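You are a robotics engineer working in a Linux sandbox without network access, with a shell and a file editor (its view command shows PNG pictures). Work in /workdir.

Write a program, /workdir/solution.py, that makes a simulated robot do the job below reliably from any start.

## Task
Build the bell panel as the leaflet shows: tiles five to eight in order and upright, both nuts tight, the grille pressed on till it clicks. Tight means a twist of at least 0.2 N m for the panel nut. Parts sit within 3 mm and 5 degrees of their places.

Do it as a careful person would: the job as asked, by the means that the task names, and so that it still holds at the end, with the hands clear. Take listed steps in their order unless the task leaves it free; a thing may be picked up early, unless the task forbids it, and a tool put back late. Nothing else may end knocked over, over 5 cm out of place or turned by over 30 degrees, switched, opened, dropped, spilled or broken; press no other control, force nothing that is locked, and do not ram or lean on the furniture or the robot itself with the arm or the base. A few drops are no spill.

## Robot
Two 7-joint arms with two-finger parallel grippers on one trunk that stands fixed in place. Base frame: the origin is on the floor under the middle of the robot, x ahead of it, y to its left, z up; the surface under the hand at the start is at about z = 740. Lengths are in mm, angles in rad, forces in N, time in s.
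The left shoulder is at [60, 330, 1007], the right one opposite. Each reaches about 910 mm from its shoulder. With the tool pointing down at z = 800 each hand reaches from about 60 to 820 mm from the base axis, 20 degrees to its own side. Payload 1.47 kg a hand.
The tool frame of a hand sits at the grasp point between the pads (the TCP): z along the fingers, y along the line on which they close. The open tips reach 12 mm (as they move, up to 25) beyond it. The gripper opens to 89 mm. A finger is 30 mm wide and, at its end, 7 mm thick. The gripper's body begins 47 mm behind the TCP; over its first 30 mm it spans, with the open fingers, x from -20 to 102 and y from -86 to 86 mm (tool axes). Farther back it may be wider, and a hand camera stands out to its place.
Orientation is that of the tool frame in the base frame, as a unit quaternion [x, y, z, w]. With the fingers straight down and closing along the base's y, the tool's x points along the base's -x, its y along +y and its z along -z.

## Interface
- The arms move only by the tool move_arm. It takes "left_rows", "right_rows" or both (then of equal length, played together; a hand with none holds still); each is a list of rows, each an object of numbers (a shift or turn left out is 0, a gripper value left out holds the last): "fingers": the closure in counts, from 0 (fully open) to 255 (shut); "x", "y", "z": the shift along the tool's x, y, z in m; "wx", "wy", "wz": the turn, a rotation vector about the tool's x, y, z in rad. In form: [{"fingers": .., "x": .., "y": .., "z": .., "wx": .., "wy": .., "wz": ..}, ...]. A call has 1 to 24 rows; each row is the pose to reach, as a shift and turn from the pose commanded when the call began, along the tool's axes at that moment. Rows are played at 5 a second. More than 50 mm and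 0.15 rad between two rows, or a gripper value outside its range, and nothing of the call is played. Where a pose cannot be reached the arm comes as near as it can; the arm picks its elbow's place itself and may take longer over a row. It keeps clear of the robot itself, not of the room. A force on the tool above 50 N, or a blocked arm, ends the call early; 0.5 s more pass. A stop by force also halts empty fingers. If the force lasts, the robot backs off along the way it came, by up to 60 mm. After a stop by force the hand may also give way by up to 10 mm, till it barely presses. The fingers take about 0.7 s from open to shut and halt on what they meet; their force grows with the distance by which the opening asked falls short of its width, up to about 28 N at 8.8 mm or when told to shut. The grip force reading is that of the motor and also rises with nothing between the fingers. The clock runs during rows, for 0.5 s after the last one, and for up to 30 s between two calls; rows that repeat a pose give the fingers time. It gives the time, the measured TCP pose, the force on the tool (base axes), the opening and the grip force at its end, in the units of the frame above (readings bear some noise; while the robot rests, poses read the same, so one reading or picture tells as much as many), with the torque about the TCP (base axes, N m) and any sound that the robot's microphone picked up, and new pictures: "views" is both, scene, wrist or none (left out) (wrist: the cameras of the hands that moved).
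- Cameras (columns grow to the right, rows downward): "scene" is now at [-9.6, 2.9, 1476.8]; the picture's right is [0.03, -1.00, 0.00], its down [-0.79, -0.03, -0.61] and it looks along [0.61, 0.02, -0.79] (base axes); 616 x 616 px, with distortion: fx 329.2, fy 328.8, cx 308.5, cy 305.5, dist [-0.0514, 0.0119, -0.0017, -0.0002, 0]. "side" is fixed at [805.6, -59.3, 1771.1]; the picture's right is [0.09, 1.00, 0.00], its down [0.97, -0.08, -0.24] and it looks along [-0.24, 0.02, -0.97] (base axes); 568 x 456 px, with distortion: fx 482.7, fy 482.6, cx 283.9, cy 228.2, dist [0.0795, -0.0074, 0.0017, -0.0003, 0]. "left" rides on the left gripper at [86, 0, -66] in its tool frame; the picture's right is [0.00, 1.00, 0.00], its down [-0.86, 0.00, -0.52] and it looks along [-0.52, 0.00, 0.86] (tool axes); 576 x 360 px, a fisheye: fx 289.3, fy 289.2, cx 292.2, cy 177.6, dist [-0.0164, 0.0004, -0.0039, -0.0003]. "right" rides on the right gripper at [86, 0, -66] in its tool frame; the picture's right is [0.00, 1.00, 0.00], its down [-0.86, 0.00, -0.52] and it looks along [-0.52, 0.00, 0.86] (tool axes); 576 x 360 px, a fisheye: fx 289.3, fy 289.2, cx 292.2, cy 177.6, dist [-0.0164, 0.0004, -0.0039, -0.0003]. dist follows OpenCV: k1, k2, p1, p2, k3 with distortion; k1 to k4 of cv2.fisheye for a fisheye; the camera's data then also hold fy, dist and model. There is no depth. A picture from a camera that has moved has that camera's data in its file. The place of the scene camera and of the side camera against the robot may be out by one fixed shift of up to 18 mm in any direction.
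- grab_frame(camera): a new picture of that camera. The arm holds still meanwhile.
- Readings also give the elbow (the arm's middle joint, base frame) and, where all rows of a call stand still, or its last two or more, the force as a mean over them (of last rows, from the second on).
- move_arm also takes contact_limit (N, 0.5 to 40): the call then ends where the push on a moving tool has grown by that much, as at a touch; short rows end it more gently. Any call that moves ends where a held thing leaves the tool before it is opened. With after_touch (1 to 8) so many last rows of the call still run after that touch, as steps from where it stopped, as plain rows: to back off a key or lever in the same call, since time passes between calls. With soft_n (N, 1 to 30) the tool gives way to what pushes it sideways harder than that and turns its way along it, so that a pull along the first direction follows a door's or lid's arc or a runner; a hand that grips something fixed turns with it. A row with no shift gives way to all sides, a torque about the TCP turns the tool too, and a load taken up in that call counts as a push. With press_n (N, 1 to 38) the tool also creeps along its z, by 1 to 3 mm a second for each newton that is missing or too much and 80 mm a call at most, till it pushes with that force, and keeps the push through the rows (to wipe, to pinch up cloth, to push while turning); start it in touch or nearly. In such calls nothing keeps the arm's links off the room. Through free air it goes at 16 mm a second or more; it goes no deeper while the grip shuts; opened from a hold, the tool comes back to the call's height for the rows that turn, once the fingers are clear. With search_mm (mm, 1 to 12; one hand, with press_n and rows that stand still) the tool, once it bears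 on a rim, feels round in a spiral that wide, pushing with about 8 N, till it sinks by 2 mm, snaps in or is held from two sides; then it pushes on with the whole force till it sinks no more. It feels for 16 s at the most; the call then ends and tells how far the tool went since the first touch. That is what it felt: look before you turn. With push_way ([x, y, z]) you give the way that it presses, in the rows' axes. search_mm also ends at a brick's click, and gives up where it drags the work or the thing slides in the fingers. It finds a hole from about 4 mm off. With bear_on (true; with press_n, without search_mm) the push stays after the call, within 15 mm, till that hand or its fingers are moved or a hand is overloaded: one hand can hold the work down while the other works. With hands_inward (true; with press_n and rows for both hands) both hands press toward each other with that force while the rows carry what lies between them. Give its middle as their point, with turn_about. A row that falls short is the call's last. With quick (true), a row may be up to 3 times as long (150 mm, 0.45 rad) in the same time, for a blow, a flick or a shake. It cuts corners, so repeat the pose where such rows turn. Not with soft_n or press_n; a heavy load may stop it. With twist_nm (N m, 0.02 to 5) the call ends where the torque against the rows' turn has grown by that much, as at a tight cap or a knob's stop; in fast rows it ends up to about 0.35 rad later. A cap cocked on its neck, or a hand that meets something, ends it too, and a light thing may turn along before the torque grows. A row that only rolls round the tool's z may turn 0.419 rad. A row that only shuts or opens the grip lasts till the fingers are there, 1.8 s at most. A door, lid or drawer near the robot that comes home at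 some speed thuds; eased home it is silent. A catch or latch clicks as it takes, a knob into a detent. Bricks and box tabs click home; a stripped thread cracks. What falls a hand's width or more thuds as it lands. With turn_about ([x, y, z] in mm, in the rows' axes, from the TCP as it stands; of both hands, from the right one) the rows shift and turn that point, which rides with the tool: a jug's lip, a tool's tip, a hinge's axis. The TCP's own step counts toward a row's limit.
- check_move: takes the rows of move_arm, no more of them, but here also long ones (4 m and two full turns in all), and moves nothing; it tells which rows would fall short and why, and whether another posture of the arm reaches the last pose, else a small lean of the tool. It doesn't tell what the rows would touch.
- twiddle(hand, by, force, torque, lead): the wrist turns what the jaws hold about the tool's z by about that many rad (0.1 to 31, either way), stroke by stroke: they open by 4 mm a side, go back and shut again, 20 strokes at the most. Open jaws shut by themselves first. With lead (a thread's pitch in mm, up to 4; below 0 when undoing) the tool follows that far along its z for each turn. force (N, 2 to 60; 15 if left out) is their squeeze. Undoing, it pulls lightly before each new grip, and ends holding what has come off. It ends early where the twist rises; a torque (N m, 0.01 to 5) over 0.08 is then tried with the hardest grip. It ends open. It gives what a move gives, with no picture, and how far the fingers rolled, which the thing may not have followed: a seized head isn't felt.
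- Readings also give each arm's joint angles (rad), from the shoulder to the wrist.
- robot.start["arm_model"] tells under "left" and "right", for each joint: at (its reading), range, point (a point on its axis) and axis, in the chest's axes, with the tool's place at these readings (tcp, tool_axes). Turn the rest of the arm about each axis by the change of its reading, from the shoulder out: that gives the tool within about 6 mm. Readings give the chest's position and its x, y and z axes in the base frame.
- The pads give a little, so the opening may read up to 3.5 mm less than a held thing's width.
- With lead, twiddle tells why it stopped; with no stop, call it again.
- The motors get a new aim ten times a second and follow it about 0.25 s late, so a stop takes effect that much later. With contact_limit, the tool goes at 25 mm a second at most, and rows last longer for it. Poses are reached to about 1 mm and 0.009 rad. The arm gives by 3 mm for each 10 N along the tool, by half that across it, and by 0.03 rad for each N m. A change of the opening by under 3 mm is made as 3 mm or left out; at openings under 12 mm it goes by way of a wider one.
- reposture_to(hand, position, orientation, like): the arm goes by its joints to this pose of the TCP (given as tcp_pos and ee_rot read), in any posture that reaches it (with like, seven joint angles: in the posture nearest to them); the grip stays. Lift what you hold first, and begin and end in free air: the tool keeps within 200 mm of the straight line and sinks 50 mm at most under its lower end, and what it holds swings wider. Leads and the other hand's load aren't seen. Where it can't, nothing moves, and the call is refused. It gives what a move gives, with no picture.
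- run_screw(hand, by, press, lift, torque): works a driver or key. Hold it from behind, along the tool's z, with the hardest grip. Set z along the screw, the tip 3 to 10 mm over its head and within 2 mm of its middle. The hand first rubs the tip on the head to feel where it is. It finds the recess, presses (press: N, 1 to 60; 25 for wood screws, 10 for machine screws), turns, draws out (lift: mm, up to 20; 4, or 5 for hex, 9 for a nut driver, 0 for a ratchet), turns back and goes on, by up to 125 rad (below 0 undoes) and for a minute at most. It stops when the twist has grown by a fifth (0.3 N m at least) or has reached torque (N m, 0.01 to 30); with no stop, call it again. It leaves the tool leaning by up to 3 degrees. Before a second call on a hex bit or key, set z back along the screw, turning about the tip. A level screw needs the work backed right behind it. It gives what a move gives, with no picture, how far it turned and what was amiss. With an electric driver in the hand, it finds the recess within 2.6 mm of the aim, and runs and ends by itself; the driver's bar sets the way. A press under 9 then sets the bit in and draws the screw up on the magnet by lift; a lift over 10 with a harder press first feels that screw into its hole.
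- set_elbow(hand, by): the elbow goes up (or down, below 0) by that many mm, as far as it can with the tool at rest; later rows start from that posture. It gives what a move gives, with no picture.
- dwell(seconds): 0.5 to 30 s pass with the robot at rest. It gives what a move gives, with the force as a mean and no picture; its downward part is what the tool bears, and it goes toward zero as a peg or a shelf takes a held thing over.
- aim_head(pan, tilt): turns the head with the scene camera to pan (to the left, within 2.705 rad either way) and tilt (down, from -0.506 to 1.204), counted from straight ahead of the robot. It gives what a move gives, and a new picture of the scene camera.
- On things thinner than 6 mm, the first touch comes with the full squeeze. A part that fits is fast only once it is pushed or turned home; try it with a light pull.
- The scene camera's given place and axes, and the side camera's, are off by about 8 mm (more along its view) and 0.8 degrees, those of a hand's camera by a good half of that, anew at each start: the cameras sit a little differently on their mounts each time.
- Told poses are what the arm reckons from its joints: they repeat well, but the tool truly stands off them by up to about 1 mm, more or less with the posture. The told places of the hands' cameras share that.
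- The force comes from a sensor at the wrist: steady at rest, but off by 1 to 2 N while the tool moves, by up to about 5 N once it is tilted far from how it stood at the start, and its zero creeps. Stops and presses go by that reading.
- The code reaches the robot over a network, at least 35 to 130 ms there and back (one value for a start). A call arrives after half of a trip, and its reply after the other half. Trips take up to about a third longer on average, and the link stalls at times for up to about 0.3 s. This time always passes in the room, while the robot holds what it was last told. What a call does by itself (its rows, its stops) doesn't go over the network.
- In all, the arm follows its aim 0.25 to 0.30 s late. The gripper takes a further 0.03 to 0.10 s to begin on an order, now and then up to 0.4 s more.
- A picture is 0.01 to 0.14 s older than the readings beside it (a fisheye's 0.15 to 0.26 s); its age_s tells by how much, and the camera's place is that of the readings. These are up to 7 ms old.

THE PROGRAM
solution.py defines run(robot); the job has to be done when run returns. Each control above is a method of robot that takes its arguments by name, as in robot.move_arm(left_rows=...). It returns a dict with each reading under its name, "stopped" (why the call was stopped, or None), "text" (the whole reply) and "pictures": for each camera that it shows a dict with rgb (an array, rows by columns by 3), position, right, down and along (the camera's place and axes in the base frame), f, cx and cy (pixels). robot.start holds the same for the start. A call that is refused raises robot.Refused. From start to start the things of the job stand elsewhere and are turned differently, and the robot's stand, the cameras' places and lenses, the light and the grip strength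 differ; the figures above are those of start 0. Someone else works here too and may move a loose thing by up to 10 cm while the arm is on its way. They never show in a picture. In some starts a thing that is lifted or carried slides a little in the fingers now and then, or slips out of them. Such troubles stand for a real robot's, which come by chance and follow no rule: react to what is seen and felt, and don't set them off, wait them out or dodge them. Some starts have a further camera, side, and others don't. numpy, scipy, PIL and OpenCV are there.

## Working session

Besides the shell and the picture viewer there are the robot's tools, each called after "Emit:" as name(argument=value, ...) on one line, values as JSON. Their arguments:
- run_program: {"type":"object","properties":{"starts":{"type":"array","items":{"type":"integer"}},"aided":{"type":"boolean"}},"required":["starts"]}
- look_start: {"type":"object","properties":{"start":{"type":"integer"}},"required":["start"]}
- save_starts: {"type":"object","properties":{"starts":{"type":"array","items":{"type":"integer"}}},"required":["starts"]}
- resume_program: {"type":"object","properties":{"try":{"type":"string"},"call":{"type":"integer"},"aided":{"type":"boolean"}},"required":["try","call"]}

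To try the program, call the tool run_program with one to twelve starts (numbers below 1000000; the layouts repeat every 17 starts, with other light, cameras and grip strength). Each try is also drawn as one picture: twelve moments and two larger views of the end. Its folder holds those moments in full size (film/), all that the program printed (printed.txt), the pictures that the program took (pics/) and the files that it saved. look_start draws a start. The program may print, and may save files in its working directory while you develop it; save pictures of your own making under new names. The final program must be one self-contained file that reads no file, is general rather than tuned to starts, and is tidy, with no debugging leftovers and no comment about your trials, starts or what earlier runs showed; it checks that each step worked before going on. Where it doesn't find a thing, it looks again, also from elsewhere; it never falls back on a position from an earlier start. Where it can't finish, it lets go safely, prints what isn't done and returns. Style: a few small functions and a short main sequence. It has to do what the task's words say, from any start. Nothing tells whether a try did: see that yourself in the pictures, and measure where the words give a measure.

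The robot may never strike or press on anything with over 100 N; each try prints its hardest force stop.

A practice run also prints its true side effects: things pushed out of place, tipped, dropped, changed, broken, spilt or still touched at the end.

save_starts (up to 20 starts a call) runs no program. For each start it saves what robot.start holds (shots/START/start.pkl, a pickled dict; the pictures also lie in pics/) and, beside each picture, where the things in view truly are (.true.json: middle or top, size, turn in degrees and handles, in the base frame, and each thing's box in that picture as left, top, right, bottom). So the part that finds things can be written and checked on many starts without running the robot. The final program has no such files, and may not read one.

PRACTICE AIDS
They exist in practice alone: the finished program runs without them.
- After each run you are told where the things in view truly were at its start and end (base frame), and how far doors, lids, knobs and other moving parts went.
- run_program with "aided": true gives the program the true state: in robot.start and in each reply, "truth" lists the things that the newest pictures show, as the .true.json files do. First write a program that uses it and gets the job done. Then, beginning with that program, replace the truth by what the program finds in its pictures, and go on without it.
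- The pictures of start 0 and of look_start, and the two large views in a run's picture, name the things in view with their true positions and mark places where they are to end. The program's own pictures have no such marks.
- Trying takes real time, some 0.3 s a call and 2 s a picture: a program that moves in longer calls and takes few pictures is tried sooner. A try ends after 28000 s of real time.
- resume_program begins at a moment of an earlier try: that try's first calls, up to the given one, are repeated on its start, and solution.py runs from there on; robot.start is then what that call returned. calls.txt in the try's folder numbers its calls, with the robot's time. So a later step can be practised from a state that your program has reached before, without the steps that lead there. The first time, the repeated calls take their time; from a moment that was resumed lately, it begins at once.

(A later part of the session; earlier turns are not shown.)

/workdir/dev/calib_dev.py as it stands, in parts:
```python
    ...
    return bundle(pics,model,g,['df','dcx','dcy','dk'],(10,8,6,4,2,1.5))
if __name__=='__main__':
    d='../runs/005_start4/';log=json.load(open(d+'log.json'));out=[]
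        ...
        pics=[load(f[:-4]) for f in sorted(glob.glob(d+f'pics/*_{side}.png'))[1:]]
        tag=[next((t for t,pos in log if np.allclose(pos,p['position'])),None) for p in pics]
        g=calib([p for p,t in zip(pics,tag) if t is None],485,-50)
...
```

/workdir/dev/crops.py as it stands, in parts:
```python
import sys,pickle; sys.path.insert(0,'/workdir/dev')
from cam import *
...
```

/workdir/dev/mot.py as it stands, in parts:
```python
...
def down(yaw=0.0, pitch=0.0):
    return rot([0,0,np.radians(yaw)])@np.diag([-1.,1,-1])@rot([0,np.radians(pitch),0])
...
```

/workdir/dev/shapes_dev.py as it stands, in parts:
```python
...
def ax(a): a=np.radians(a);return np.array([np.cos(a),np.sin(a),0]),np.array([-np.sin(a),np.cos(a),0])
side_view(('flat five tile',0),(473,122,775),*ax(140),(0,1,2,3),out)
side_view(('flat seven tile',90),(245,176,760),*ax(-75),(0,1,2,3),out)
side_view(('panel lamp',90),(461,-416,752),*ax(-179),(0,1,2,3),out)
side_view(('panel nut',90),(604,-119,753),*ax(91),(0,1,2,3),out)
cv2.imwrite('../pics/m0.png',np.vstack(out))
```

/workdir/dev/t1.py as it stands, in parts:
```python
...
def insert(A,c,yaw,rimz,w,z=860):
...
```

```bash
cd /workdir; cat > dev/vis.py <<'E'
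import itertools

import cv2
import numpy as np
from scipy.spatial.transform import Rotation

X, Y, Z = np.eye(3)
TABLE, BOARD, RIM, FLOOR = 740.0, 752.0, 776.0, 764.0


# ---------------------------------------------------------------- poses

def pose(place=(0, 0, 0), turn=(0, 0, 0)):
    """A 4 x 4 pose from a place and a rotation vector or matrix."""
    result = np.eye(4)
    turn = np.asarray(turn, float)
    result[:3, :3] = turn if turn.ndim == 2 else cv2.Rodrigues(turn)[0]
    result[:3, 3] = place
    return result


def turned(axis, degrees):
    return pose(turn=np.radians(degrees) * np.asarray(axis, float))


def apply(frame, points):
    return points @ frame[:3, :3].T + frame[:3, 3]


def rotvec(frame):
    return Rotation.from_matrix(frame[:3, :3]).as_rotvec()


def unit(v):
    return v / (np.linalg.norm(v, axis=-1, keepdims=True) + 1e-9)


def tilt(frame):
    return np.degrees(np.arccos(np.clip(frame[2, 2], -1, 1)))


def ramp(value, low, high):
    return np.clip((value - low) / (high - low), 0, 1)


def grid(*axes):
    return np.stack(np.meshgrid(*axes, indexing="ij"), -1).reshape(-1, len(axes))


# ---------------------------------------------------------------- shapes

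def ring(z, a, b=None, at=(0, 0)):
    """The corners of a circle of radius a, or of a rectangle of half sides a and b."""
    if b is None:
        angle = np.linspace(0, 2 * np.pi, int(np.clip(2.5 * a, 12, 48)), endpoint=False)
        return np.c_[at[0] + a * np.cos(angle), at[1] + a * np.sin(angle), 0 * angle + z]
    return np.array([[at[0] + i * a, at[1] + j * b, z] for i, j in ((1, 1), (-1, 1), (-1, -1), (1, -1))], float)


class Shape:
    """Convex pieces (paint, rings from the bottom up) and rings drawn on faces that look up or down."""

    def __init__(self, *pieces, marks=(), step=2.0):
        self.step, self.solids, edges, skin = step, [], [], []
        self.corners = np.vstack([r for _, rings in pieces for r in rings])
        self.round = len(pieces[0][1][0]) > 4
        for paint, rings in pieces:
            r = np.array(rings)
            ahead = np.roll(r, -1, 1)
            sides = unit(np.cross(ahead[:-1] - r[:-1], r[1:] - r[:-1]))
            faces = np.concatenate([0 * r[:1] - Z, sides, 0 * r[:1] + Z])
            normals = faces.reshape(-1, 3)
            planes = np.c_[normals, (normals * np.concatenate([r[:1], r]).reshape(-1, 3)).sum(1)]
            self.solids.append(np.unique(planes.round(3), axis=0))
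            edges += zip(*(v.reshape(-1, 3) for v in (r, ahead, faces[:-1], faces[1:])))
            edges += zip(*(v.reshape(-1, 3) for v in (r[:-1], r[1:], sides, np.roll(sides, 1, 1))))
            hubs = 0 * r + r.mean(1, keepdims=True)
            loops = np.concatenate([hubs[:1], r, hubs[-1:]])
            for low, high, face in zip(loops[:-1], loops[1:], faces):
                for a, b, c, d, normal in zip(low, np.roll(low, -1, 0), high, np.roll(high, -1, 0), face):
                    for u in self.cuts((a + b) / 2, (c + d) / 2, 2):
                        left, right = a + u * (c - a), b + u * (d - b)
                        spots = self.cuts(left, right, 2)
                        area = np.linalg.norm(right - left) * np.linalg.norm(c + d - a - b) / 2
                        share = area / len(spots) / len(self.cuts((a + b) / 2, (c + d) / 2, 2))
                        skin += [(*(left + v * (right - left)), *normal, share, PAINTS.index(paint)) for v in spots]
        for mark, way in marks:
            edges += [(a, b, way * Z, 0 * Z) for a, b in zip(mark, np.roll(mark, -1, 0))]
        self.skin = np.array(skin)
        self.edges = np.array([(a + u * (b - a), (b - a) / len(self.cuts(a, b)), n, m)
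                               for a, b, n, m in edges for u in self.cuts(a, b)])

    def cuts(self, a, b, coarse=1):
        count = max(1, round(np.linalg.norm(b - a) / self.step / coarse))
        return (np.arange(count) + 0.5) / count

    def hides(self, points, eye):
        """Which points lie behind the shape, seen from eye; all in the shape's frame."""
        hidden = np.zeros(len(points), bool)
        way = unit(eye - points)
        for planes in self.solids:
            rate = way @ planes[:, :3].T + 1e-9
            length = (planes[:, 3] - 0.3 - points @ planes[:, :3].T) / rate
            hidden |= np.where(rate > 0, length, np.inf).min(1) > np.where(rate < 0, length, 0).max(1).clip(0)
        return hidden

    def seen_edges(self, eye):
        """Points and steps of the outline and of the sharp creases that eye sees."""
        point, stride, n, m = self.edges.transpose(1, 0, 2)
        way = unit(eye - point)
        a, b = (way * n).sum(1), (way * m).sum(1)
        keep = (a * b < 0) | (((n * m).sum(1) < 0.3) & (np.maximum(a, b) > 0.1))
        keep[keep] = ~self.hides(point[keep], eye)
        return point[keep], stride[keep]

    def seen_skin(self, eye):
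        """Points, seen areas and paints of the faces that eye sees."""
        facing = (unit(eye - self.skin[:, :3]) * self.skin[:, 3:6]).sum(1)
        keep = facing > 0.3
        keep[keep] = ~self.hides(self.skin[keep, :3], eye)
        return self.skin[keep, :3], self.skin[keep, 6] * facing[keep], self.skin[keep, 7].astype(int)


PAINTS = ["yellow", "green", "blue", "red", "orange", "dark", "white", "metal", "brass", "brown"]


def paint_maps(rgb):
    """How much each pixel looks like each paint; rgb is scaled so that the table is white."""
    hue, colour, value = cv2.split(cv2.cvtColor(rgb, cv2.COLOR_RGB2HSV))

    def tone(middle, width):
        return 1 - ramp(np.abs((hue - middle + 180) % 360 - 180), width, width + 6)

    plain = 1 - ramp(colour, 0.13, 0.24)
    cool = np.maximum(plain, tone(215, 60) * (1 - ramp(colour, 0.25, 0.35)))
    maps = [tone(49, 6) * ramp(colour, 0.35, 0.55), tone(132, 22) * ramp(colour, 0.2, 0.3),
            tone(213, 12) * ramp(colour, 0.28, 0.4), tone(3, 9) * ramp(colour, 0.28, 0.42),
            tone(28, 7) * ramp(colour, 0.52, 0.7),
            np.maximum(cool * (1 - ramp(value, 0.45, 0.62)), 1 - ramp(value, 0.2, 0.3)),
            plain * ramp(value, 0.4, 0.6), 0.3 + 0.5 * cool,
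            np.maximum(tone(44, 10) * ramp(colour, 0.3, 0.5), ramp(value, 1.1, 1.3)),
            tone(25, 12) * ramp(colour, 0.12, 0.2) * (1 - ramp(colour, 0.42, 0.5))]
    return np.array(maps, np.float32)


def block(paint, a, b, bevel):
    return Shape((paint, [ring(-11.5, a - 1.2, b - 1.2), ring(-10, a, b), ring(9.5, a, b),
                          ring(11.5, a - bevel, b - bevel)]))


TILE_X = (-90, -52, 52, 90)
SHAPES = {
    "speaker": Shape(("dark", [ring(-11, 18.8), ring(-9.5, 20), ring(11, 20)]), marks=[(ring(11, 17), 1)]),
    "lamp": block("orange", 16, 6, 1.5),
    "5": block("yellow", 13, 10, 1.5), "6": block("green", 13, 10, 1.5),
    "7": block("blue", 13, 10, 1.5), "8": block("red", 13, 10, 1.5),
    "button": Shape(("dark", [ring(-13, 8.8), ring(-11.5, 10), ring(-2, 10)]),
                    ("white", [ring(-2, 8), ring(10, 8), ring(13, 6.3)])),
    "nut": Shape(("metal", [ring(-1.5, 13), ring(6.5, 13)]), ("metal", [ring(-6.5, 6.5), ring(-1.5, 6.5)]),
                 marks=[(ring(6.5, 3.2), 1), (ring(-6.5, 3.2), -1)]),
    "grille": Shape(("dark", [ring(-6, 28), ring(3.5, 28), ring(5.2, 26), ring(6, 22)]), marks=[(ring(-6, 25), -1)]),
    "plate": Shape(("brass", [ring(-4, 137, 50), ring(0, 137, 50)]),
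                   ("brass", [ring(0, 24.5, at=(0, -6)), ring(12, 24.5, at=(0, -6))]), step=5,
                   marks=[(ring(12, 21, at=(0, -6)), 1), (ring(0, 17.2, 7.2, (0, 36)), 1)]
                   + [(ring(0, 14.2, 11.2, (x, 20)), 1) for x in TILE_X] + [(ring(0, 9, at=(x, -22)), 1) for x in TILE_X]),
    "case": Shape(("metal", [ring(-24, 137, 50), ring(0, 137, 50)]), step=5,
                  marks=[(ring(0, 20.6, at=(0, -6)), 1), (ring(0, 16.6, 6.6, (0, 36)), 1)]
                  + [(ring(0, 13.6, 10.6, (x, 20)), 1) for x in TILE_X] + [(ring(0, 10.6, at=(x, -22)), 1) for x in TILE_X]),
    "board": Shape(("brown", [ring(-12, 350, 160), ring(0, 350, 160)]), step=20),
}


# ---------------------------------------------------------------- pictures

def tip_reach(opening):
    """How far the finger tips reach beyond the TCP."""
    return np.interp(opening, [0, 26, 37, 51, 68, 89], [25, 25.2, 24.4, 22.9, 19.4, 12.1])


class Camera:
    """What is learnt about a wrist camera: how it truly sits, and what it makes of white."""

    def __init__(self):
        self.mount, self.white = np.eye(4), np.full(3, 180, np.float32)


class View:
    """A wrist picture and the place from which it was taken."""

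    def __init__(self, picture, camera, tool, opening):
        self.picture, self.camera, self.tool, self.maps = picture, camera, tool, {}
        self.told = pose(picture["position"], np.array([picture[k] for k in ("right", "down", "along")]).T)
        self.rgb = cv2.GaussianBlur(picture["rgb"].astype(np.float32), (0, 0), 0.7)
        self.log = np.log(self.rgb + 20)
        self.open = np.zeros(self.rgb.shape[:2], np.uint8)
        self.open[2:-2, 2:-2] = 1
        half, tip = opening / 2, tip_reach(opening)
        for side in (-1, 1):
            for corners in (grid((-17, 17), (half - 1, half + 12), (tip - 40, tip + 1)),
                            np.r_[grid((-22, 22), (half, half + 24), (tip - 36,)), grid((-22, 22), (10, 86), (-47,))]):
                outline = self.project(apply(tool, corners * (1, side, 1))).astype(np.int32)
                cv2.fillConvexPoly(self.open, cv2.convexHull(outline), 0)
        rows, columns = np.indices(self.open.shape)
        self.open[np.hypot(columns - picture["cx"], rows - picture["cy"]) > 1.03 * picture["f"]] = 0

    @property
    def pose(self):
        return self.told @ self.camera.mount

    def project(self, points, frame=None):
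        """The pixels of points in the base frame."""
        frame, p = self.pose if frame is None else frame, self.picture
        local = ((points - frame[:3, 3]) @ frame[:3, :3]).astype(np.float32)
        radius = np.hypot(local[..., 0], local[..., 1]) + 1e-6
        angle = np.arctan2(radius, local[..., 2])
        angle *= np.polyval(np.float32([*p["dist"][::-1], 1]), np.minimum(angle * angle, 2))
        return local[..., :2] * (angle / radius)[..., None] * np.float32([p["f"], p["fy"]]) + np.float32([p["cx"], p["cy"]])

    def index(self, pixels):
        height, width = self.open.shape
        return (pixels[..., 1] + 0.5).astype(int).clip(0, height - 1), (pixels[..., 0] + 0.5).astype(int).clip(0, width - 1)

    def sample(self, image, pixels):
        return cv2.remap(image, pixels.astype(np.float32), None, cv2.INTER_CUBIC, borderMode=cv2.BORDER_REPLICATE)

    def paints(self):
        if "paint" not in self.maps:
            self.maps["paint"] = np.where(self.open, paint_maps(self.rgb / self.camera.white) - 0.5, 0)
        return self.maps["paint"]

    def edge_maps(self, slack):
        """For eight directions, whether such an edge passes within slack pixels of each pixel."""
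        if slack not in self.maps:
            gx, gy = (cv2.Sobel(self.log, -1, *d, scale=1 / 8) for d in ((1, 0), (0, 1)))
            xx, xy, yy = (gx * gx).sum(2), (gx * gy).sum(2), (gy * gy).sum(2)
            size = np.sqrt(xx + yy)
            ridge = cv2.morphologyEx(size, cv2.MORPH_TOPHAT, np.ones((7, 7)))
            strength = ramp(ridge, 0.008, 0.04) * (size > 0.8 * cv2.dilate(size, np.ones((3, 3))))
            disc = cv2.getStructuringElement(cv2.MORPH_ELLIPSE, (2 * slack + 1,) * 2)
            maps = []
            for c, s in zip(np.cos(np.arange(8) * np.pi / 8), np.sin(np.arange(8) * np.pi / 8)):
                share = (s * s * xx - 2 * c * s * xy + c * c * yy) / (xx + yy + 1e-9)
                near = cv2.dilate((strength * share ** 4).astype(np.float32), disc)
                maps.append(np.where(self.open, cv2.GaussianBlur(near, (0, 0), 0.7 * slack) - 0.35, 0))
            self.maps[slack] = np.array(maps)
        return self.maps[slack]

    def edges_of(self, shape, frame, covers=()):
        """The edge points of a shape that this view shows, their pixels and their steps in pixels."""
        eye = self.pose[:3, 3]
        points, strides = shape.seen_edges(apply(np.linalg.inv(frame), eye))
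        for cover, where in covers:
            inward = np.linalg.inv(where)
            keep = ~cover.hides(apply(inward @ frame, points), apply(inward, eye))
            points, strides = points[keep], strides[keep]
        pixels = self.project(apply(frame, points))
        return points, pixels, self.project(apply(frame, points + strides)) - pixels

    def nearest_edges(self, pixels, strides, reach):
        """For each pixel, the normal, the way along it to the likeliest edge, and that edge's strength."""
        along = unit(strides)
        normal = along[:, ::-1] * (-1, 1)
        way = np.arange(-reach - 3, reach + 3.1, 0.5)
        line = pixels[:, None] + way[:, None] * normal[:, None]
        profile = sum(self.sample(self.log, line + k * along[:, None]) for k in (-1.5, 0, 1.5)) / 3
        slope = np.linalg.norm(profile[:, 2:] - profile[:, :-2], axis=2)
        a, b, c = slope[:, 4:-6], slope[:, 5:-5], slope[:, 6:-4]
        ridge = (b - np.minimum(slope[:, :-10], slope[:, 10:])) * (b >= a) * (b >= c)
        way = way[6:-6] + 0.25 * np.clip((a - c) / np.minimum(a - 2 * b + c, -1e-6), -1, 1)
        best = np.arange(len(pixels)), (ramp(ridge, 0.006, 0.08) ** 0.7 * np.exp(-(way / reach) ** 2)).argmax(1)
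        return normal, way[best], ramp(ridge[best], 0.008, 0.035) * self.open[self.index(pixels)]


def paint_score(view, shape, frame, shifts):
    """The share of the shape's seen skin that has its paint, less one half, for each shift."""
    points, areas, paints = shape.seen_skin(apply(np.linalg.inv(frame), view.pose[:3, 3]))
    pick = slice(None, None, max(1, len(points) // 30))
    pixels = view.project(apply(frame, points[pick]) + shifts[:, None])
    return view.paints()[(paints[pick], *view.index(pixels))] @ areas[pick] / (areas[pick].sum() + 1e-6)


def scan(views, shape, frames, shifts, slack, covers=()):
    """Tries each pose at each shift; gives the best shifted poses, the likeliest first."""
    found = []
    for frame in frames:
        score = np.zeros(len(shifts))
        for view in views:
            points, _, strides = view.edges_of(shape, frame, covers)
            pick = slice(None, None, max(1, len(points) // 40))
            lengths = np.linalg.norm(strides[pick], axis=1)
            bins = np.round(np.arctan2(strides[pick, 1], strides[pick, 0]) * 8 / np.pi).astype(int) % 8
            pixels = view.project(apply(frame, points[pick]) + shifts[:, None])
            score += view.edge_maps(slack)[(bins, *view.index(pixels))] @ lengths / (lengths.sum() + 1e-6)
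            score += 0.5 * paint_score(view, shape, frame, shifts)
        found.append((score.max(), pose(shifts[score.argmax()]) @ frame))
    return [frame for _, frame in sorted(found, key=lambda f: -f[0])]


FREE = (8, 8, 8, 0.3, 0.3, 0.3)
FLAT = (8, 8, 1e-3, 1e-5, 1e-5, 0.3)
MOUNT = (3, 3, 6, 0.01, 0.01, 0.01)


def refine(views, shape, frame, give=FREE, reaches=(4, 3, 2, 1.5, 1.5), covers=(), calibrate=False):
    """Moves the pose, and with calibrate the camera's mount too, till the shape's edges lie on those seen."""
    spread = np.array(give + (MOUNT if calibrate else ()))
    total = np.zeros(len(spread))

    def moved(change):
        return pose(frame[:3, 3] + change[:3], pose(turn=change[3:6])[:3, :3] @ frame[:3, :3])

    def mount(view, change):
        return view.camera.mount @ pose(change[6:9], change[9:]) if calibrate else view.camera.mount

    for reach in reaches:
        rows, gaps, weights = [np.zeros((0, len(spread)))], [[]], [[]]
        for view in views:
            points, pixels, strides = view.edges_of(shape, frame, covers)
            if len(points):
                normal, gap, strength = view.nearest_edges(pixels, strides, reach)
                probes = np.diag(([0.2] * 3 + [0.002] * 3) * (len(spread) // 6))
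                rows.append(np.transpose([((view.project(apply(moved(d), points), view.told @ mount(view, d)) - pixels)
                                           * normal).sum(1) / d.max() for d in probes]))
                gaps.append(gap)
                weights.append(strength * np.minimum(np.linalg.norm(strides, axis=1) / 4, 1))
        rows, gaps, weights = np.vstack(rows) * spread, np.concatenate(gaps), np.concatenate(weights)
        step = np.zeros(len(spread))
        for scale in (reach, reach / 2, reach / 3, reach / 3):
            weighted = rows.T * (weights / (1 + ((gaps - rows @ step) / scale) ** 2))
            step = np.linalg.solve(weighted @ rows + np.eye(len(spread)), weighted @ gaps - total)
        total += step
        frame, views[0].camera.mount = moved(step * spread), mount(views[0], step * spread)
    return frame


def agreement(views, shape, frame, covers=()):
    """The share of the shape's edges that the views bear out, and of its skin that has its paint."""
    met, length, paint, count = 0, 0, 0, 0
    for view in views:
        points, pixels, strides = view.edges_of(shape, frame, covers)
        shown = view.open[view.index(pixels)]
        if shown.sum() > 5:
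            _, gap, strength = view.nearest_edges(pixels, strides, 2)
            lengths = np.linalg.norm(strides, axis=1) * shown
            met += lengths @ (strength * np.exp(-(gap / 1.1) ** 2))
            length += lengths.sum()
            paint += paint_score(view, shape, frame, np.zeros((1, 3)))[0]
            count += shown.mean()
    return (met / length, 0.5 + paint / count) if count > 0.3 else (0, 0)


def attitudes(kind):
    """The ways in which a part can rest, each at several headings."""
    if not SHAPES[kind].round:
        leans = [turned(X, 0), turned(X, 90), turned(Y, 90)]
        return [turned(Z, heading) @ lean for lean in leans for heading in range(0, 180, 15)]
    leans = {"button": (97,), "nut": (33, 90), "speaker": (15, 30, 90), "grille": (12, 24)}[kind]
    return [turned(X, 0), turned(X, 180)] + [turned(Z, heading) @ turned(X, lean) for lean in leans
                                             for heading in range(0, 360, 20 if lean > 45 else 30)]


def locate(views, kind, spot, levels, radius=12, covers=()):
    """The best pose for a part near a spot, resting on one of the levels, and how well it fits."""
    shape = SHAPES[kind]
    scale = np.mean([v.picture["f"] / np.linalg.norm(v.pose[:3, 3] - (*spot[:2], BOARD)) for v in views])
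    steps = np.arange(-radius, radius + 0.1, 3 / scale if scale < 1.3 else 4 / scale)
    frames = [pose((*spot[:2], level - apply(turn, shape.corners)[:, 2].min())) @ turn
              for turn in attitudes(kind) for level in levels]
    likely = scan(views, shape, frames, grid(steps, steps, [0]), 1 if scale < 1.3 else 2, covers)
    fits = []
    for frame in likely[:6]:
        frame = refine(views, shape, frame, covers=covers)
        fits.append((agreement(views, shape, frame, covers), frame))
    return max(fits, key=lambda f: f[0][0] + 0.5 * f[0][1])
E
cat > dev/ev.py <<'E'
import sys,pickle,time; sys.path.insert(0,'/workdir/dev')
from vis import *
np.set_printoptions(precision=2,suppress=True,linewidth=200)
KIND={'door speaker':'speaker','panel lamp':'lamp','flat five tile':'5','flat six tile':'6','flat seven tile':'7','flat eight tile':'8','bell button':'button','panel nut':'nut','speaker grille':'grille','bell face plate':'plate','bell panel case':'case','brown work board':'board'}
def draw(views,items,out,half=None,zoom=2,cols=4):
    ims=[]
    for v in views:
        im=cv2.resize(v.picture['rgb'][:,:,::-1],None,fx=zoom,fy=zoom,interpolation=cv2.INTER_CUBIC)
        im[cv2.resize(v.open,None,fx=zoom,fy=zoom,interpolation=0)==0,0]=120
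        for k,f in items:
            for u in v.edges_of(SHAPES[k],f)[1]: cv2.circle(im,tuple(((u+.5)*zoom-.5).round().astype(int).tolist()),1,(255,0,255),-1)
        if half:
            u=v.project(items[0][1][None,:3,3])[0]*zoom; im=cv2.getRectSubPix(im,(2*half*zoom,)*2,tuple(map(float,u)))
        ims.append(im[::-1,::-1])
    while len(ims)%cols: ims.append(ims[0]*0)
    im=np.vstack([np.hstack(ims[i:i+cols]) for i in range(0,len(ims),cols)])
    if out: cv2.imwrite(out,im)
    return im
def load(s):
    d=pickle.load(open(f'/workdir/runs/006_start{s}/log.pkl','rb')); cams={'left':Camera(),'right':Camera()}; groups=[]
    for e in d['log']:
        v=View(e['pic'],cams[e['side']],pose(e['p'],e['R']),e['opening']); v.truth=e['truth']
        if not groups or groups[-1][0] is not e['tag'] and groups[-1][0]!=e['tag'] or groups[-1][1]!=e['side']: groups.append((e['tag'],e['side'],[]))
        groups[-1][2].append(v)
    c=[t for t in d['T'] if 'plate' in t['name']][0]['centre']; case=pose((c[0]+150,c[1],RIM))@turned(Z,-90)
    for side in cams:
        vs=[g[2] for g in groups if g[1]==side and g[0]=='survey'][0]
        near=sorted([g for g in groups if g[1]==side and g[0]!='survey'],key=lambda g:np.linalg.norm(g[0]['centre']-case[:3,3]))
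        f=refine(vs+near[0][2]+near[1][2],SHAPES['case'],case,FLAT,(8,6,4,3,2,1.5,1.5),calibrate=True)
        P=apply(case,grid(np.r_[-330:-160:10,160:330:10],np.arange(-200,90,10),[-24]))
        px=np.vstack([v.rgb[v.index(v.project(P))][v.open[v.index(v.project(P))]>0] for v in vs])
        cams[side].white=np.float32(np.median(px,0)/(0.6,0.5,0.43))
        if __name__=='__main__': print(s,side,(f-case)[:2,3],rotvec(f@np.linalg.inv(case))[2]*57.3,cams[side].mount[:3,3],rotvec(cams[side].mount)*1000,agreement(vs,SHAPES['case'],f))
    return d,groups,case
if __name__=='__main__':
    for s in map(int,sys.argv[1:]):
        d,groups,case=load(s); rows=[]
        for t,side,vs in groups:
            if t=='survey': continue
            k=KIND[t['name']]; T=vs[-1].truth; T=T['things'] if isinstance(T,dict) else T
            t=min([u for u in T if u['name']==t['name']] or [t],key=lambda u:np.linalg.norm(np.array(u['centre'])-t['centre']))
            c=np.array(t['centre']); t0=time.time()
            ag,f=locate(vs,k,c+[4,-5,0],(TABLE,BOARD),covers=[(SHAPES['board'],case@pose((0,-55,-24)))])
            yaw=np.degrees(np.arctan2(f[1,0],f[0,0]))
            print('%-8s T%3d'%(k,t['tilt']),f[:3,3]-c,'tilt %.0f'%tilt(f),'' if SHAPES[k].round else 'dyaw %.1f'%((yaw-t['yaw']+90)%180-90),np.array(ag),'%.1fs'%(time.time()-t0))
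            rows.append(draw((vs*4)[:4],[(k,f)],None,half=60))
        while len(rows)%2: rows.append(rows[0]*0)
        cv2.imwrite(f'/workdir/pics/e{s}.png',np.hstack([np.vstack(rows[:len(rows)//2]),np.vstack(rows[len(rows)//2:])]))
E
time python dev/ev.py 21 18
```

```text
Traceback (most recent call last):
  File "/workdir/dev/ev.py", line 2, in <module>
    from vis import *
  File "/workdir/dev/vis.py", line 153, in <module>
    "speaker": Shape(("dark", [ring(-11, 18.8), ring(-9.5, 20), ring(11, 20)]), marks=[(ring(11, 17), 1)]),
               ~~~~~^^^^^^^^^^^^^^^^^^^^^^^^^^^^^^^^^^^^^^^^^^^^^^^^^^^^^^^^^^^^^^^^^^^^^^^^^^^^^^^^^^^^^^
  File "/workdir/dev/vis.py", line 68, in __init__
    r = np.array(rings)
ValueError: setting an array element with a sequence. The requested array has an inhomogeneous shape after 1 dimensions. The detected shape was (3,) + inhomogeneous part.

real	0m0.958s
user	0m0.744s
sys	0m0.167s
```

```bash
cd /workdir; sed -i 's/int(np.clip(2.5 \* a, 12, 48))/12 if a < 5 else 24 if a < 15 else 48/' dev/vis.py; time python dev/ev.py 21 18
```

```text
21 left [-0.84 -0.11] -0.08606032807338672 [-0.08  1.83 -7.06] [-1.44 -2.06  1.99] (np.float64(0.7683119795810358), np.float64(0.7927235082381252))
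21 right [-0.08  1.15] 0.0702443228567616 [ 0.75  1.21 -4.31] [-11.71   3.56   3.42] (np.float64(0.7597377774248442), np.float64(0.7936637188499898))
5        T  0 [-0.61 -0.23  0.78] tilt 0 dyaw 0.3 [0.87 0.92] 1.0s
button   T  0 [-0.23 -0.25 -0.03] tilt 2  [0.71 0.81] 0.8s
6        T  0 [-0.46  0.42  0.62] tilt 0 dyaw -0.6 [0.77 0.88] 0.9s
button   T  0 [-0.57 -0.03  0.16] tilt 0  [0.79 0.85] 0.8s
7        T 90 [-0.61 -0.04  0.07] tilt 91 dyaw 0.1 [0.85 0.93] 1.0s
button   T  0 [-0.21  0.28  0.02] tilt 2  [0.73 0.9 ] 0.8s
8        T 90 [-0.15 -0.24 -0.03] tilt 92 dyaw 0.0 [0.8  0.85] 0.9s
button   T  0 [-0.61 -0.13 -0.2 ] tilt 0  [0.72 0.82] 0.7s
speaker  T  0 [0.26 1.18 1.77] tilt 180  [0.9  0.76] 1.0s
lamp     T 90 [ 0.88  1.33 -0.37] tilt 90 dyaw 0.4 [0.76 0.74] 0.8s
nut      T 90 [ 0.23  1.29 -1.18] tilt 89  [0.6  0.79] 0.8s
nut      T  0 [0.38 1.03 1.25] tilt 6  [0.53 0.74] 0.8s
grille   T  0 [0.37 0.63 0.81] tilt 0  [0.88 0.95] 0.9s
18 left [-0.32 -0.64] -0.020154202529710126 [-0.39 -1.58  8.12] [-3.66  5.19 -5.69] (np.float64(0.7455286455232091), np.float64(0.7930728185142408))
18 right [-1.26 -0.08] 0.1632895151761242 [0.92 1.37 5.83] [-7.74  7.35 -3.64] (np.float64(0.8512985608173885), np.float64(0.8008685961991509))
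5        T  0 [ 0.07 -0.02  0.1 ] tilt 1 dyaw 0.9 [0.81 0.89] 0.8s
button   T  0 [-0.01 -0.51 -0.31] tilt 1  [0.76 0.91] 0.7s
6        T  0 [-0.13 -0.56  0.31] tilt 0 dyaw 0.0 [0.76 0.78] 0.8s
button   T 90 [ 0.03  0.28 -0.81] tilt 90  [0.71 0.95] 0.7s
7        T  0 [-0.36 -0.68  0.83] tilt 0 dyaw 0.3 [0.87 0.9 ] 0.8s
button   T  0 [-0.13 -0.59 -0.14] tilt 0  [0.76 0.84] 0.7s
8        T  0 [-0.06 -0.27 -0.11] tilt 1 dyaw -0.5 [0.84 0.91] 0.8s
button   T  0 [-0.14 -0.34 -0.18] tilt 0  [0.78 0.84] 0.7s
speaker  T  0 [-0.22 -0.08  1.78] tilt 180  [0.85 0.55] 1.1s
lamp     T  0 [-0.23 -0.12  0.7 ] tilt 1 dyaw 0.2 [0.87 0.84] 0.8s
nut      T  0 [-0.65 -0.29  0.16] tilt 0  [0.62 0.72] 0.8s
nut      T 31 [-0.49 -0.45 -0.11] tilt 30  [0.7  0.74] 0.8s
grille   T  0 [-0.37 -0.16  0.95] tilt 0  [0.88 0.96] 0.8s
real	0m27.143s
user	0m24.956s
sys	0m2.301s
```

View /workdir/pics/e21.png

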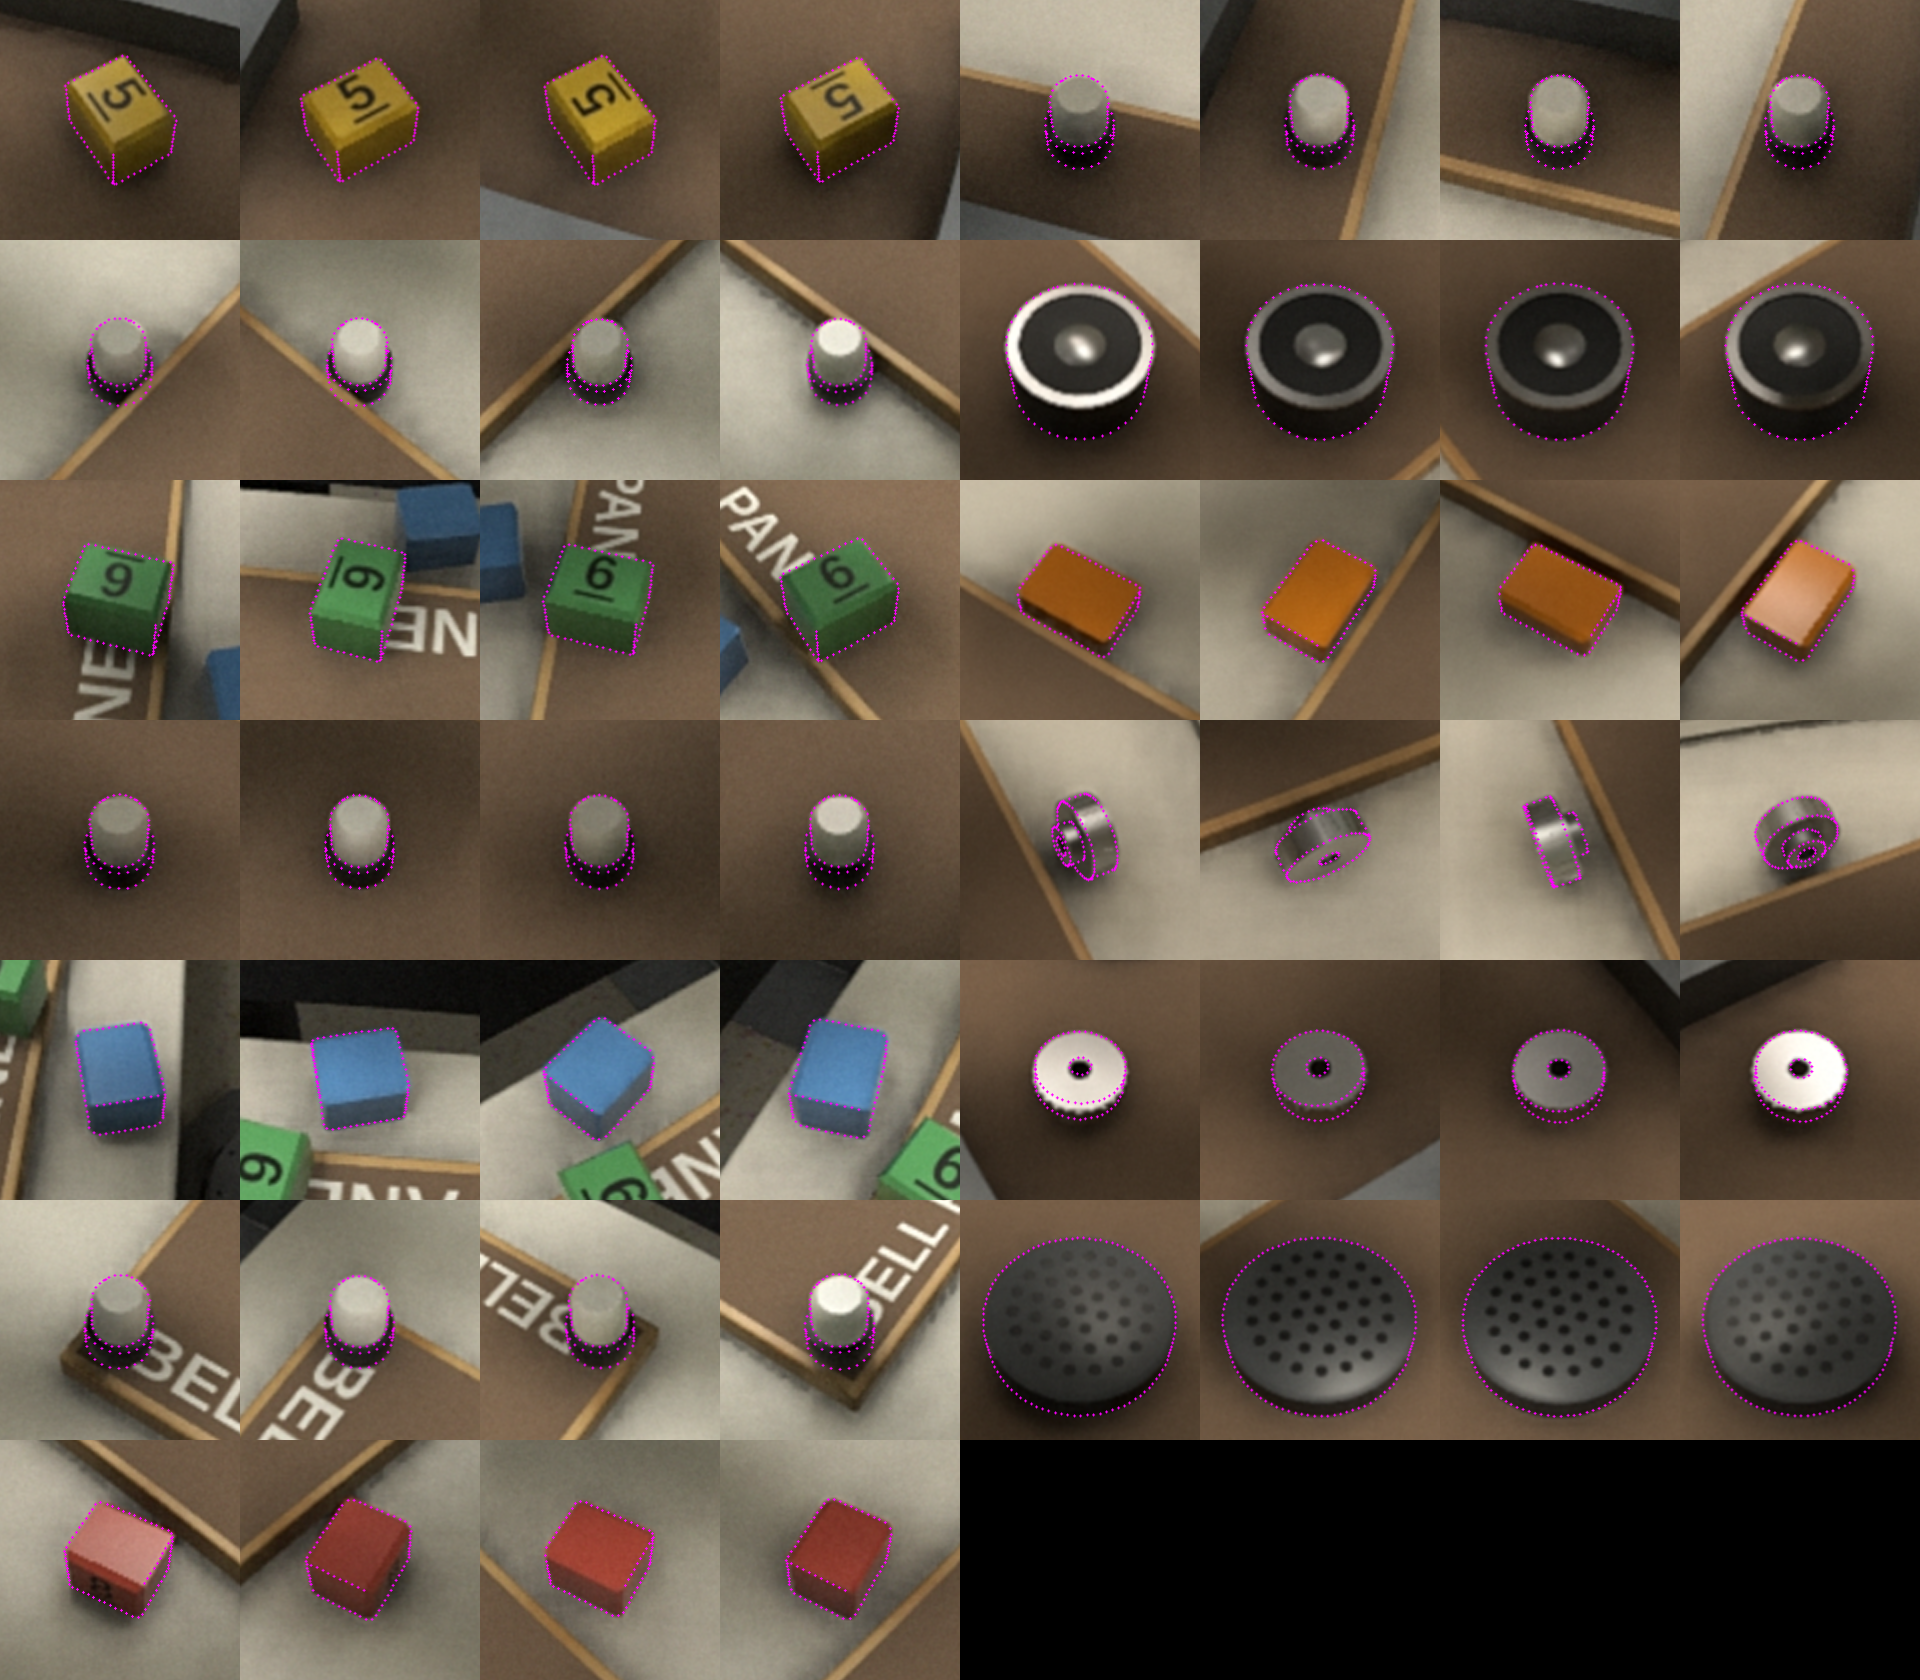

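```bash
cd /workdir; python dev/ev.py 17 19 20 22 | grep -v "T  0.*tilt [0-2] "
```

```text
17 left [-0.33 -0.6 ] 0.013301165088591936 [-1.02 -3.73 -8.31] [-4.3  -4.04  5.3 ] (np.float64(0.8216085562831232), np.float64(0.7994915999910247))
17 right [ 0.06 -0.6 ] 0.012311899478717444 [-2.52  1.36  4.08] [-3.23  3.82  4.67] (np.float64(0.6827493546208019), np.float64(0.7975379983183926))
button   T 90 [ 0.22  0.43 -0.47] tilt 90  [0.78 0.97] 0.7s
speaker  T  0 [0.13 0.53 2.91] tilt 177  [0.8 0.7] 1.2s
nut      T  0 [ 0.06 -0.19  2.26] tilt 8  [0.45 0.76] 0.9s
19 left [ 0.44 -0.16] 0.0614646435660108 [-1.33 -2.37 -5.91] [3.9  0.27 1.34] (np.float64(0.7888606085500636), np.float64(0.8020694285099619))
19 right [-0.43 -0.39] 0.15074268855938194 [-0.8   3.02  2.91] [-2.77  0.27 -2.46] (np.float64(0.7744951405082329), np.float64(0.8009999132881269))
5        T 90 [ 0.59 -0.4  -0.06] tilt 89 dyaw 75.2 [0.84 0.84] 0.9s
6        T 90 [ 0.51 -0.71 -0.33] tilt 90 dyaw 5.0 [0.8  0.84] 0.9s
speaker  T 27 [ 0.75 -0.67  0.71] tilt 28  [0.6  0.77] 1.3s
nut      T  0 [ 0.55 -0.25  1.32] tilt 4  [0.52 0.74] 0.9s
20 left [ 0.02 -0.2 ] -0.008889661758753038 [ 3.18 -1.    2.67] [-0.6  -1.67 -3.53] (np.float64(0.8236669905381236), np.float64(0.7976112832070792))
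20 right [ 0.73 -0.59] -0.2546310215057365 [ 1.63 -3.19  0.66] [-5.18  2.26 12.05] (np.float64(0.8532299292630722), np.float64(0.7949423073712925))
5        T 90 [ 0.21 -0.27  0.13] tilt 91 dyaw 0.0 [0.81 0.87] 0.9s
6        T 90 [ 0.11 -0.65  0.07] tilt 89 dyaw 46.8 [0.79 0.87] 0.9s
speaker  T  0 [-0.29 -0.29  1.69] tilt 179  [0.82 0.61] 1.0s
grille   T 23 [-0.53  0.17  1.1 ] tilt 22  [0.85 0.96] 0.9s
22 left [ 0.24 -0.35] -0.1081962947174641 [ 1.47  0.38 10.44] [-9.88 -0.85 -7.57] (np.float64(0.854510065976155), np.float64(0.8003609843782653))
22 right [0.19 0.17] 0.003456632000901239 [-1.27  2.96  5.71] [0.64 4.39 0.75] (np.float64(0.8578281397983254), np.float64(0.7883508003784743))
6        T 90 [ 0.49 -0.18  0.35] tilt 90 dyaw -0.3 [0.83 0.77] 1.0s
speaker  T 33 [-0.04 -0.09 -0.08] tilt 31  [0.63 0.91] 1.2s
nut      T 30 [-0.19 -0.46  0.22] tilt 31  [0.75 0.75] 0.9s
```

```bash
cd /workdir; cat > dev/rings.py <<'E'
from ev import *
from scipy.optimize import least_squares
data={}
for s in range(17,23):
    d,groups,case=load(s)
    for t,side,vs in groups:
        if t=='survey' or t['tilt']: continue
        k=KIND[t['name']]
        if k not in('speaker','nut','grille','button'): continue
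        f=pose((*t['centre'][:2],(752 if t['foot_top_z'][0]>746 else 740)+t['size'][2]/2)); f=refine(vs,SHAPES[k],f,FLAT)
        if agreement(vs,SHAPES[k],f)[0]>0.3: data.setdefault(k,[]).append((vs,f))
# mean radial-gradient image in the (r,z) plane from all azimuths in front/side/back
ims=[]
for k,(rmax,h) in dict(speaker=(23,11),nut=(16,6.5),grille=(31,6),button=(12,13)).items():
    acc=[]
    for az in (0,90,180):
        r=np.linspace(0,rmax,int(rmax*12)); z=np.linspace(h+4,-h-3,int((2*h+7)*12)); G=grid(z,r); tot=0
        for vs,f in data[k]:
            for v in vs:
                e=v.pose[:3,3]-f[:3,3]; a=np.arctan2(e[1],e[0])+np.radians(az)
                P=f[:3,3]+np.c_[G[:,1]*np.cos(a),G[:,1]*np.sin(a),G[:,0]]
                gm=np.sqrt((cv2.Sobel(v.log,-1,1,0)**2+cv2.Sobel(v.log,-1,0,1)**2).sum(2))
                tot=tot+np.minimum(v.sample(gm,v.project(P).reshape(len(z),len(r),2)),1.5)
        acc.append(tot/tot.max()*255)
    im=np.dstack(acc).astype(np.uint8)
    for rr in range(0,int(rmax)+1):
        for zz in range(-int(h)-2,int(h)+4): cv2.circle(im,(int(rr*12),int((h+4-zz)*12)),2 if rr%5==0 and zz%5==0 else 0,(0,0,0) if im[int((h+4-zz)*12),min(int(rr*12),im.shape[1]-1)].sum()>350 else (255,255,255),-1)
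    ims.append(np.pad(im,((0,400-im.shape[0]),(0,10),(0,0))))
cv2.imwrite('/workdir/pics/m0.png',cv2.resize(np.hstack(ims),None,fx=1.8,fy=1.8))
E
cd dev; python rings.py
```

```text
(no output)
```

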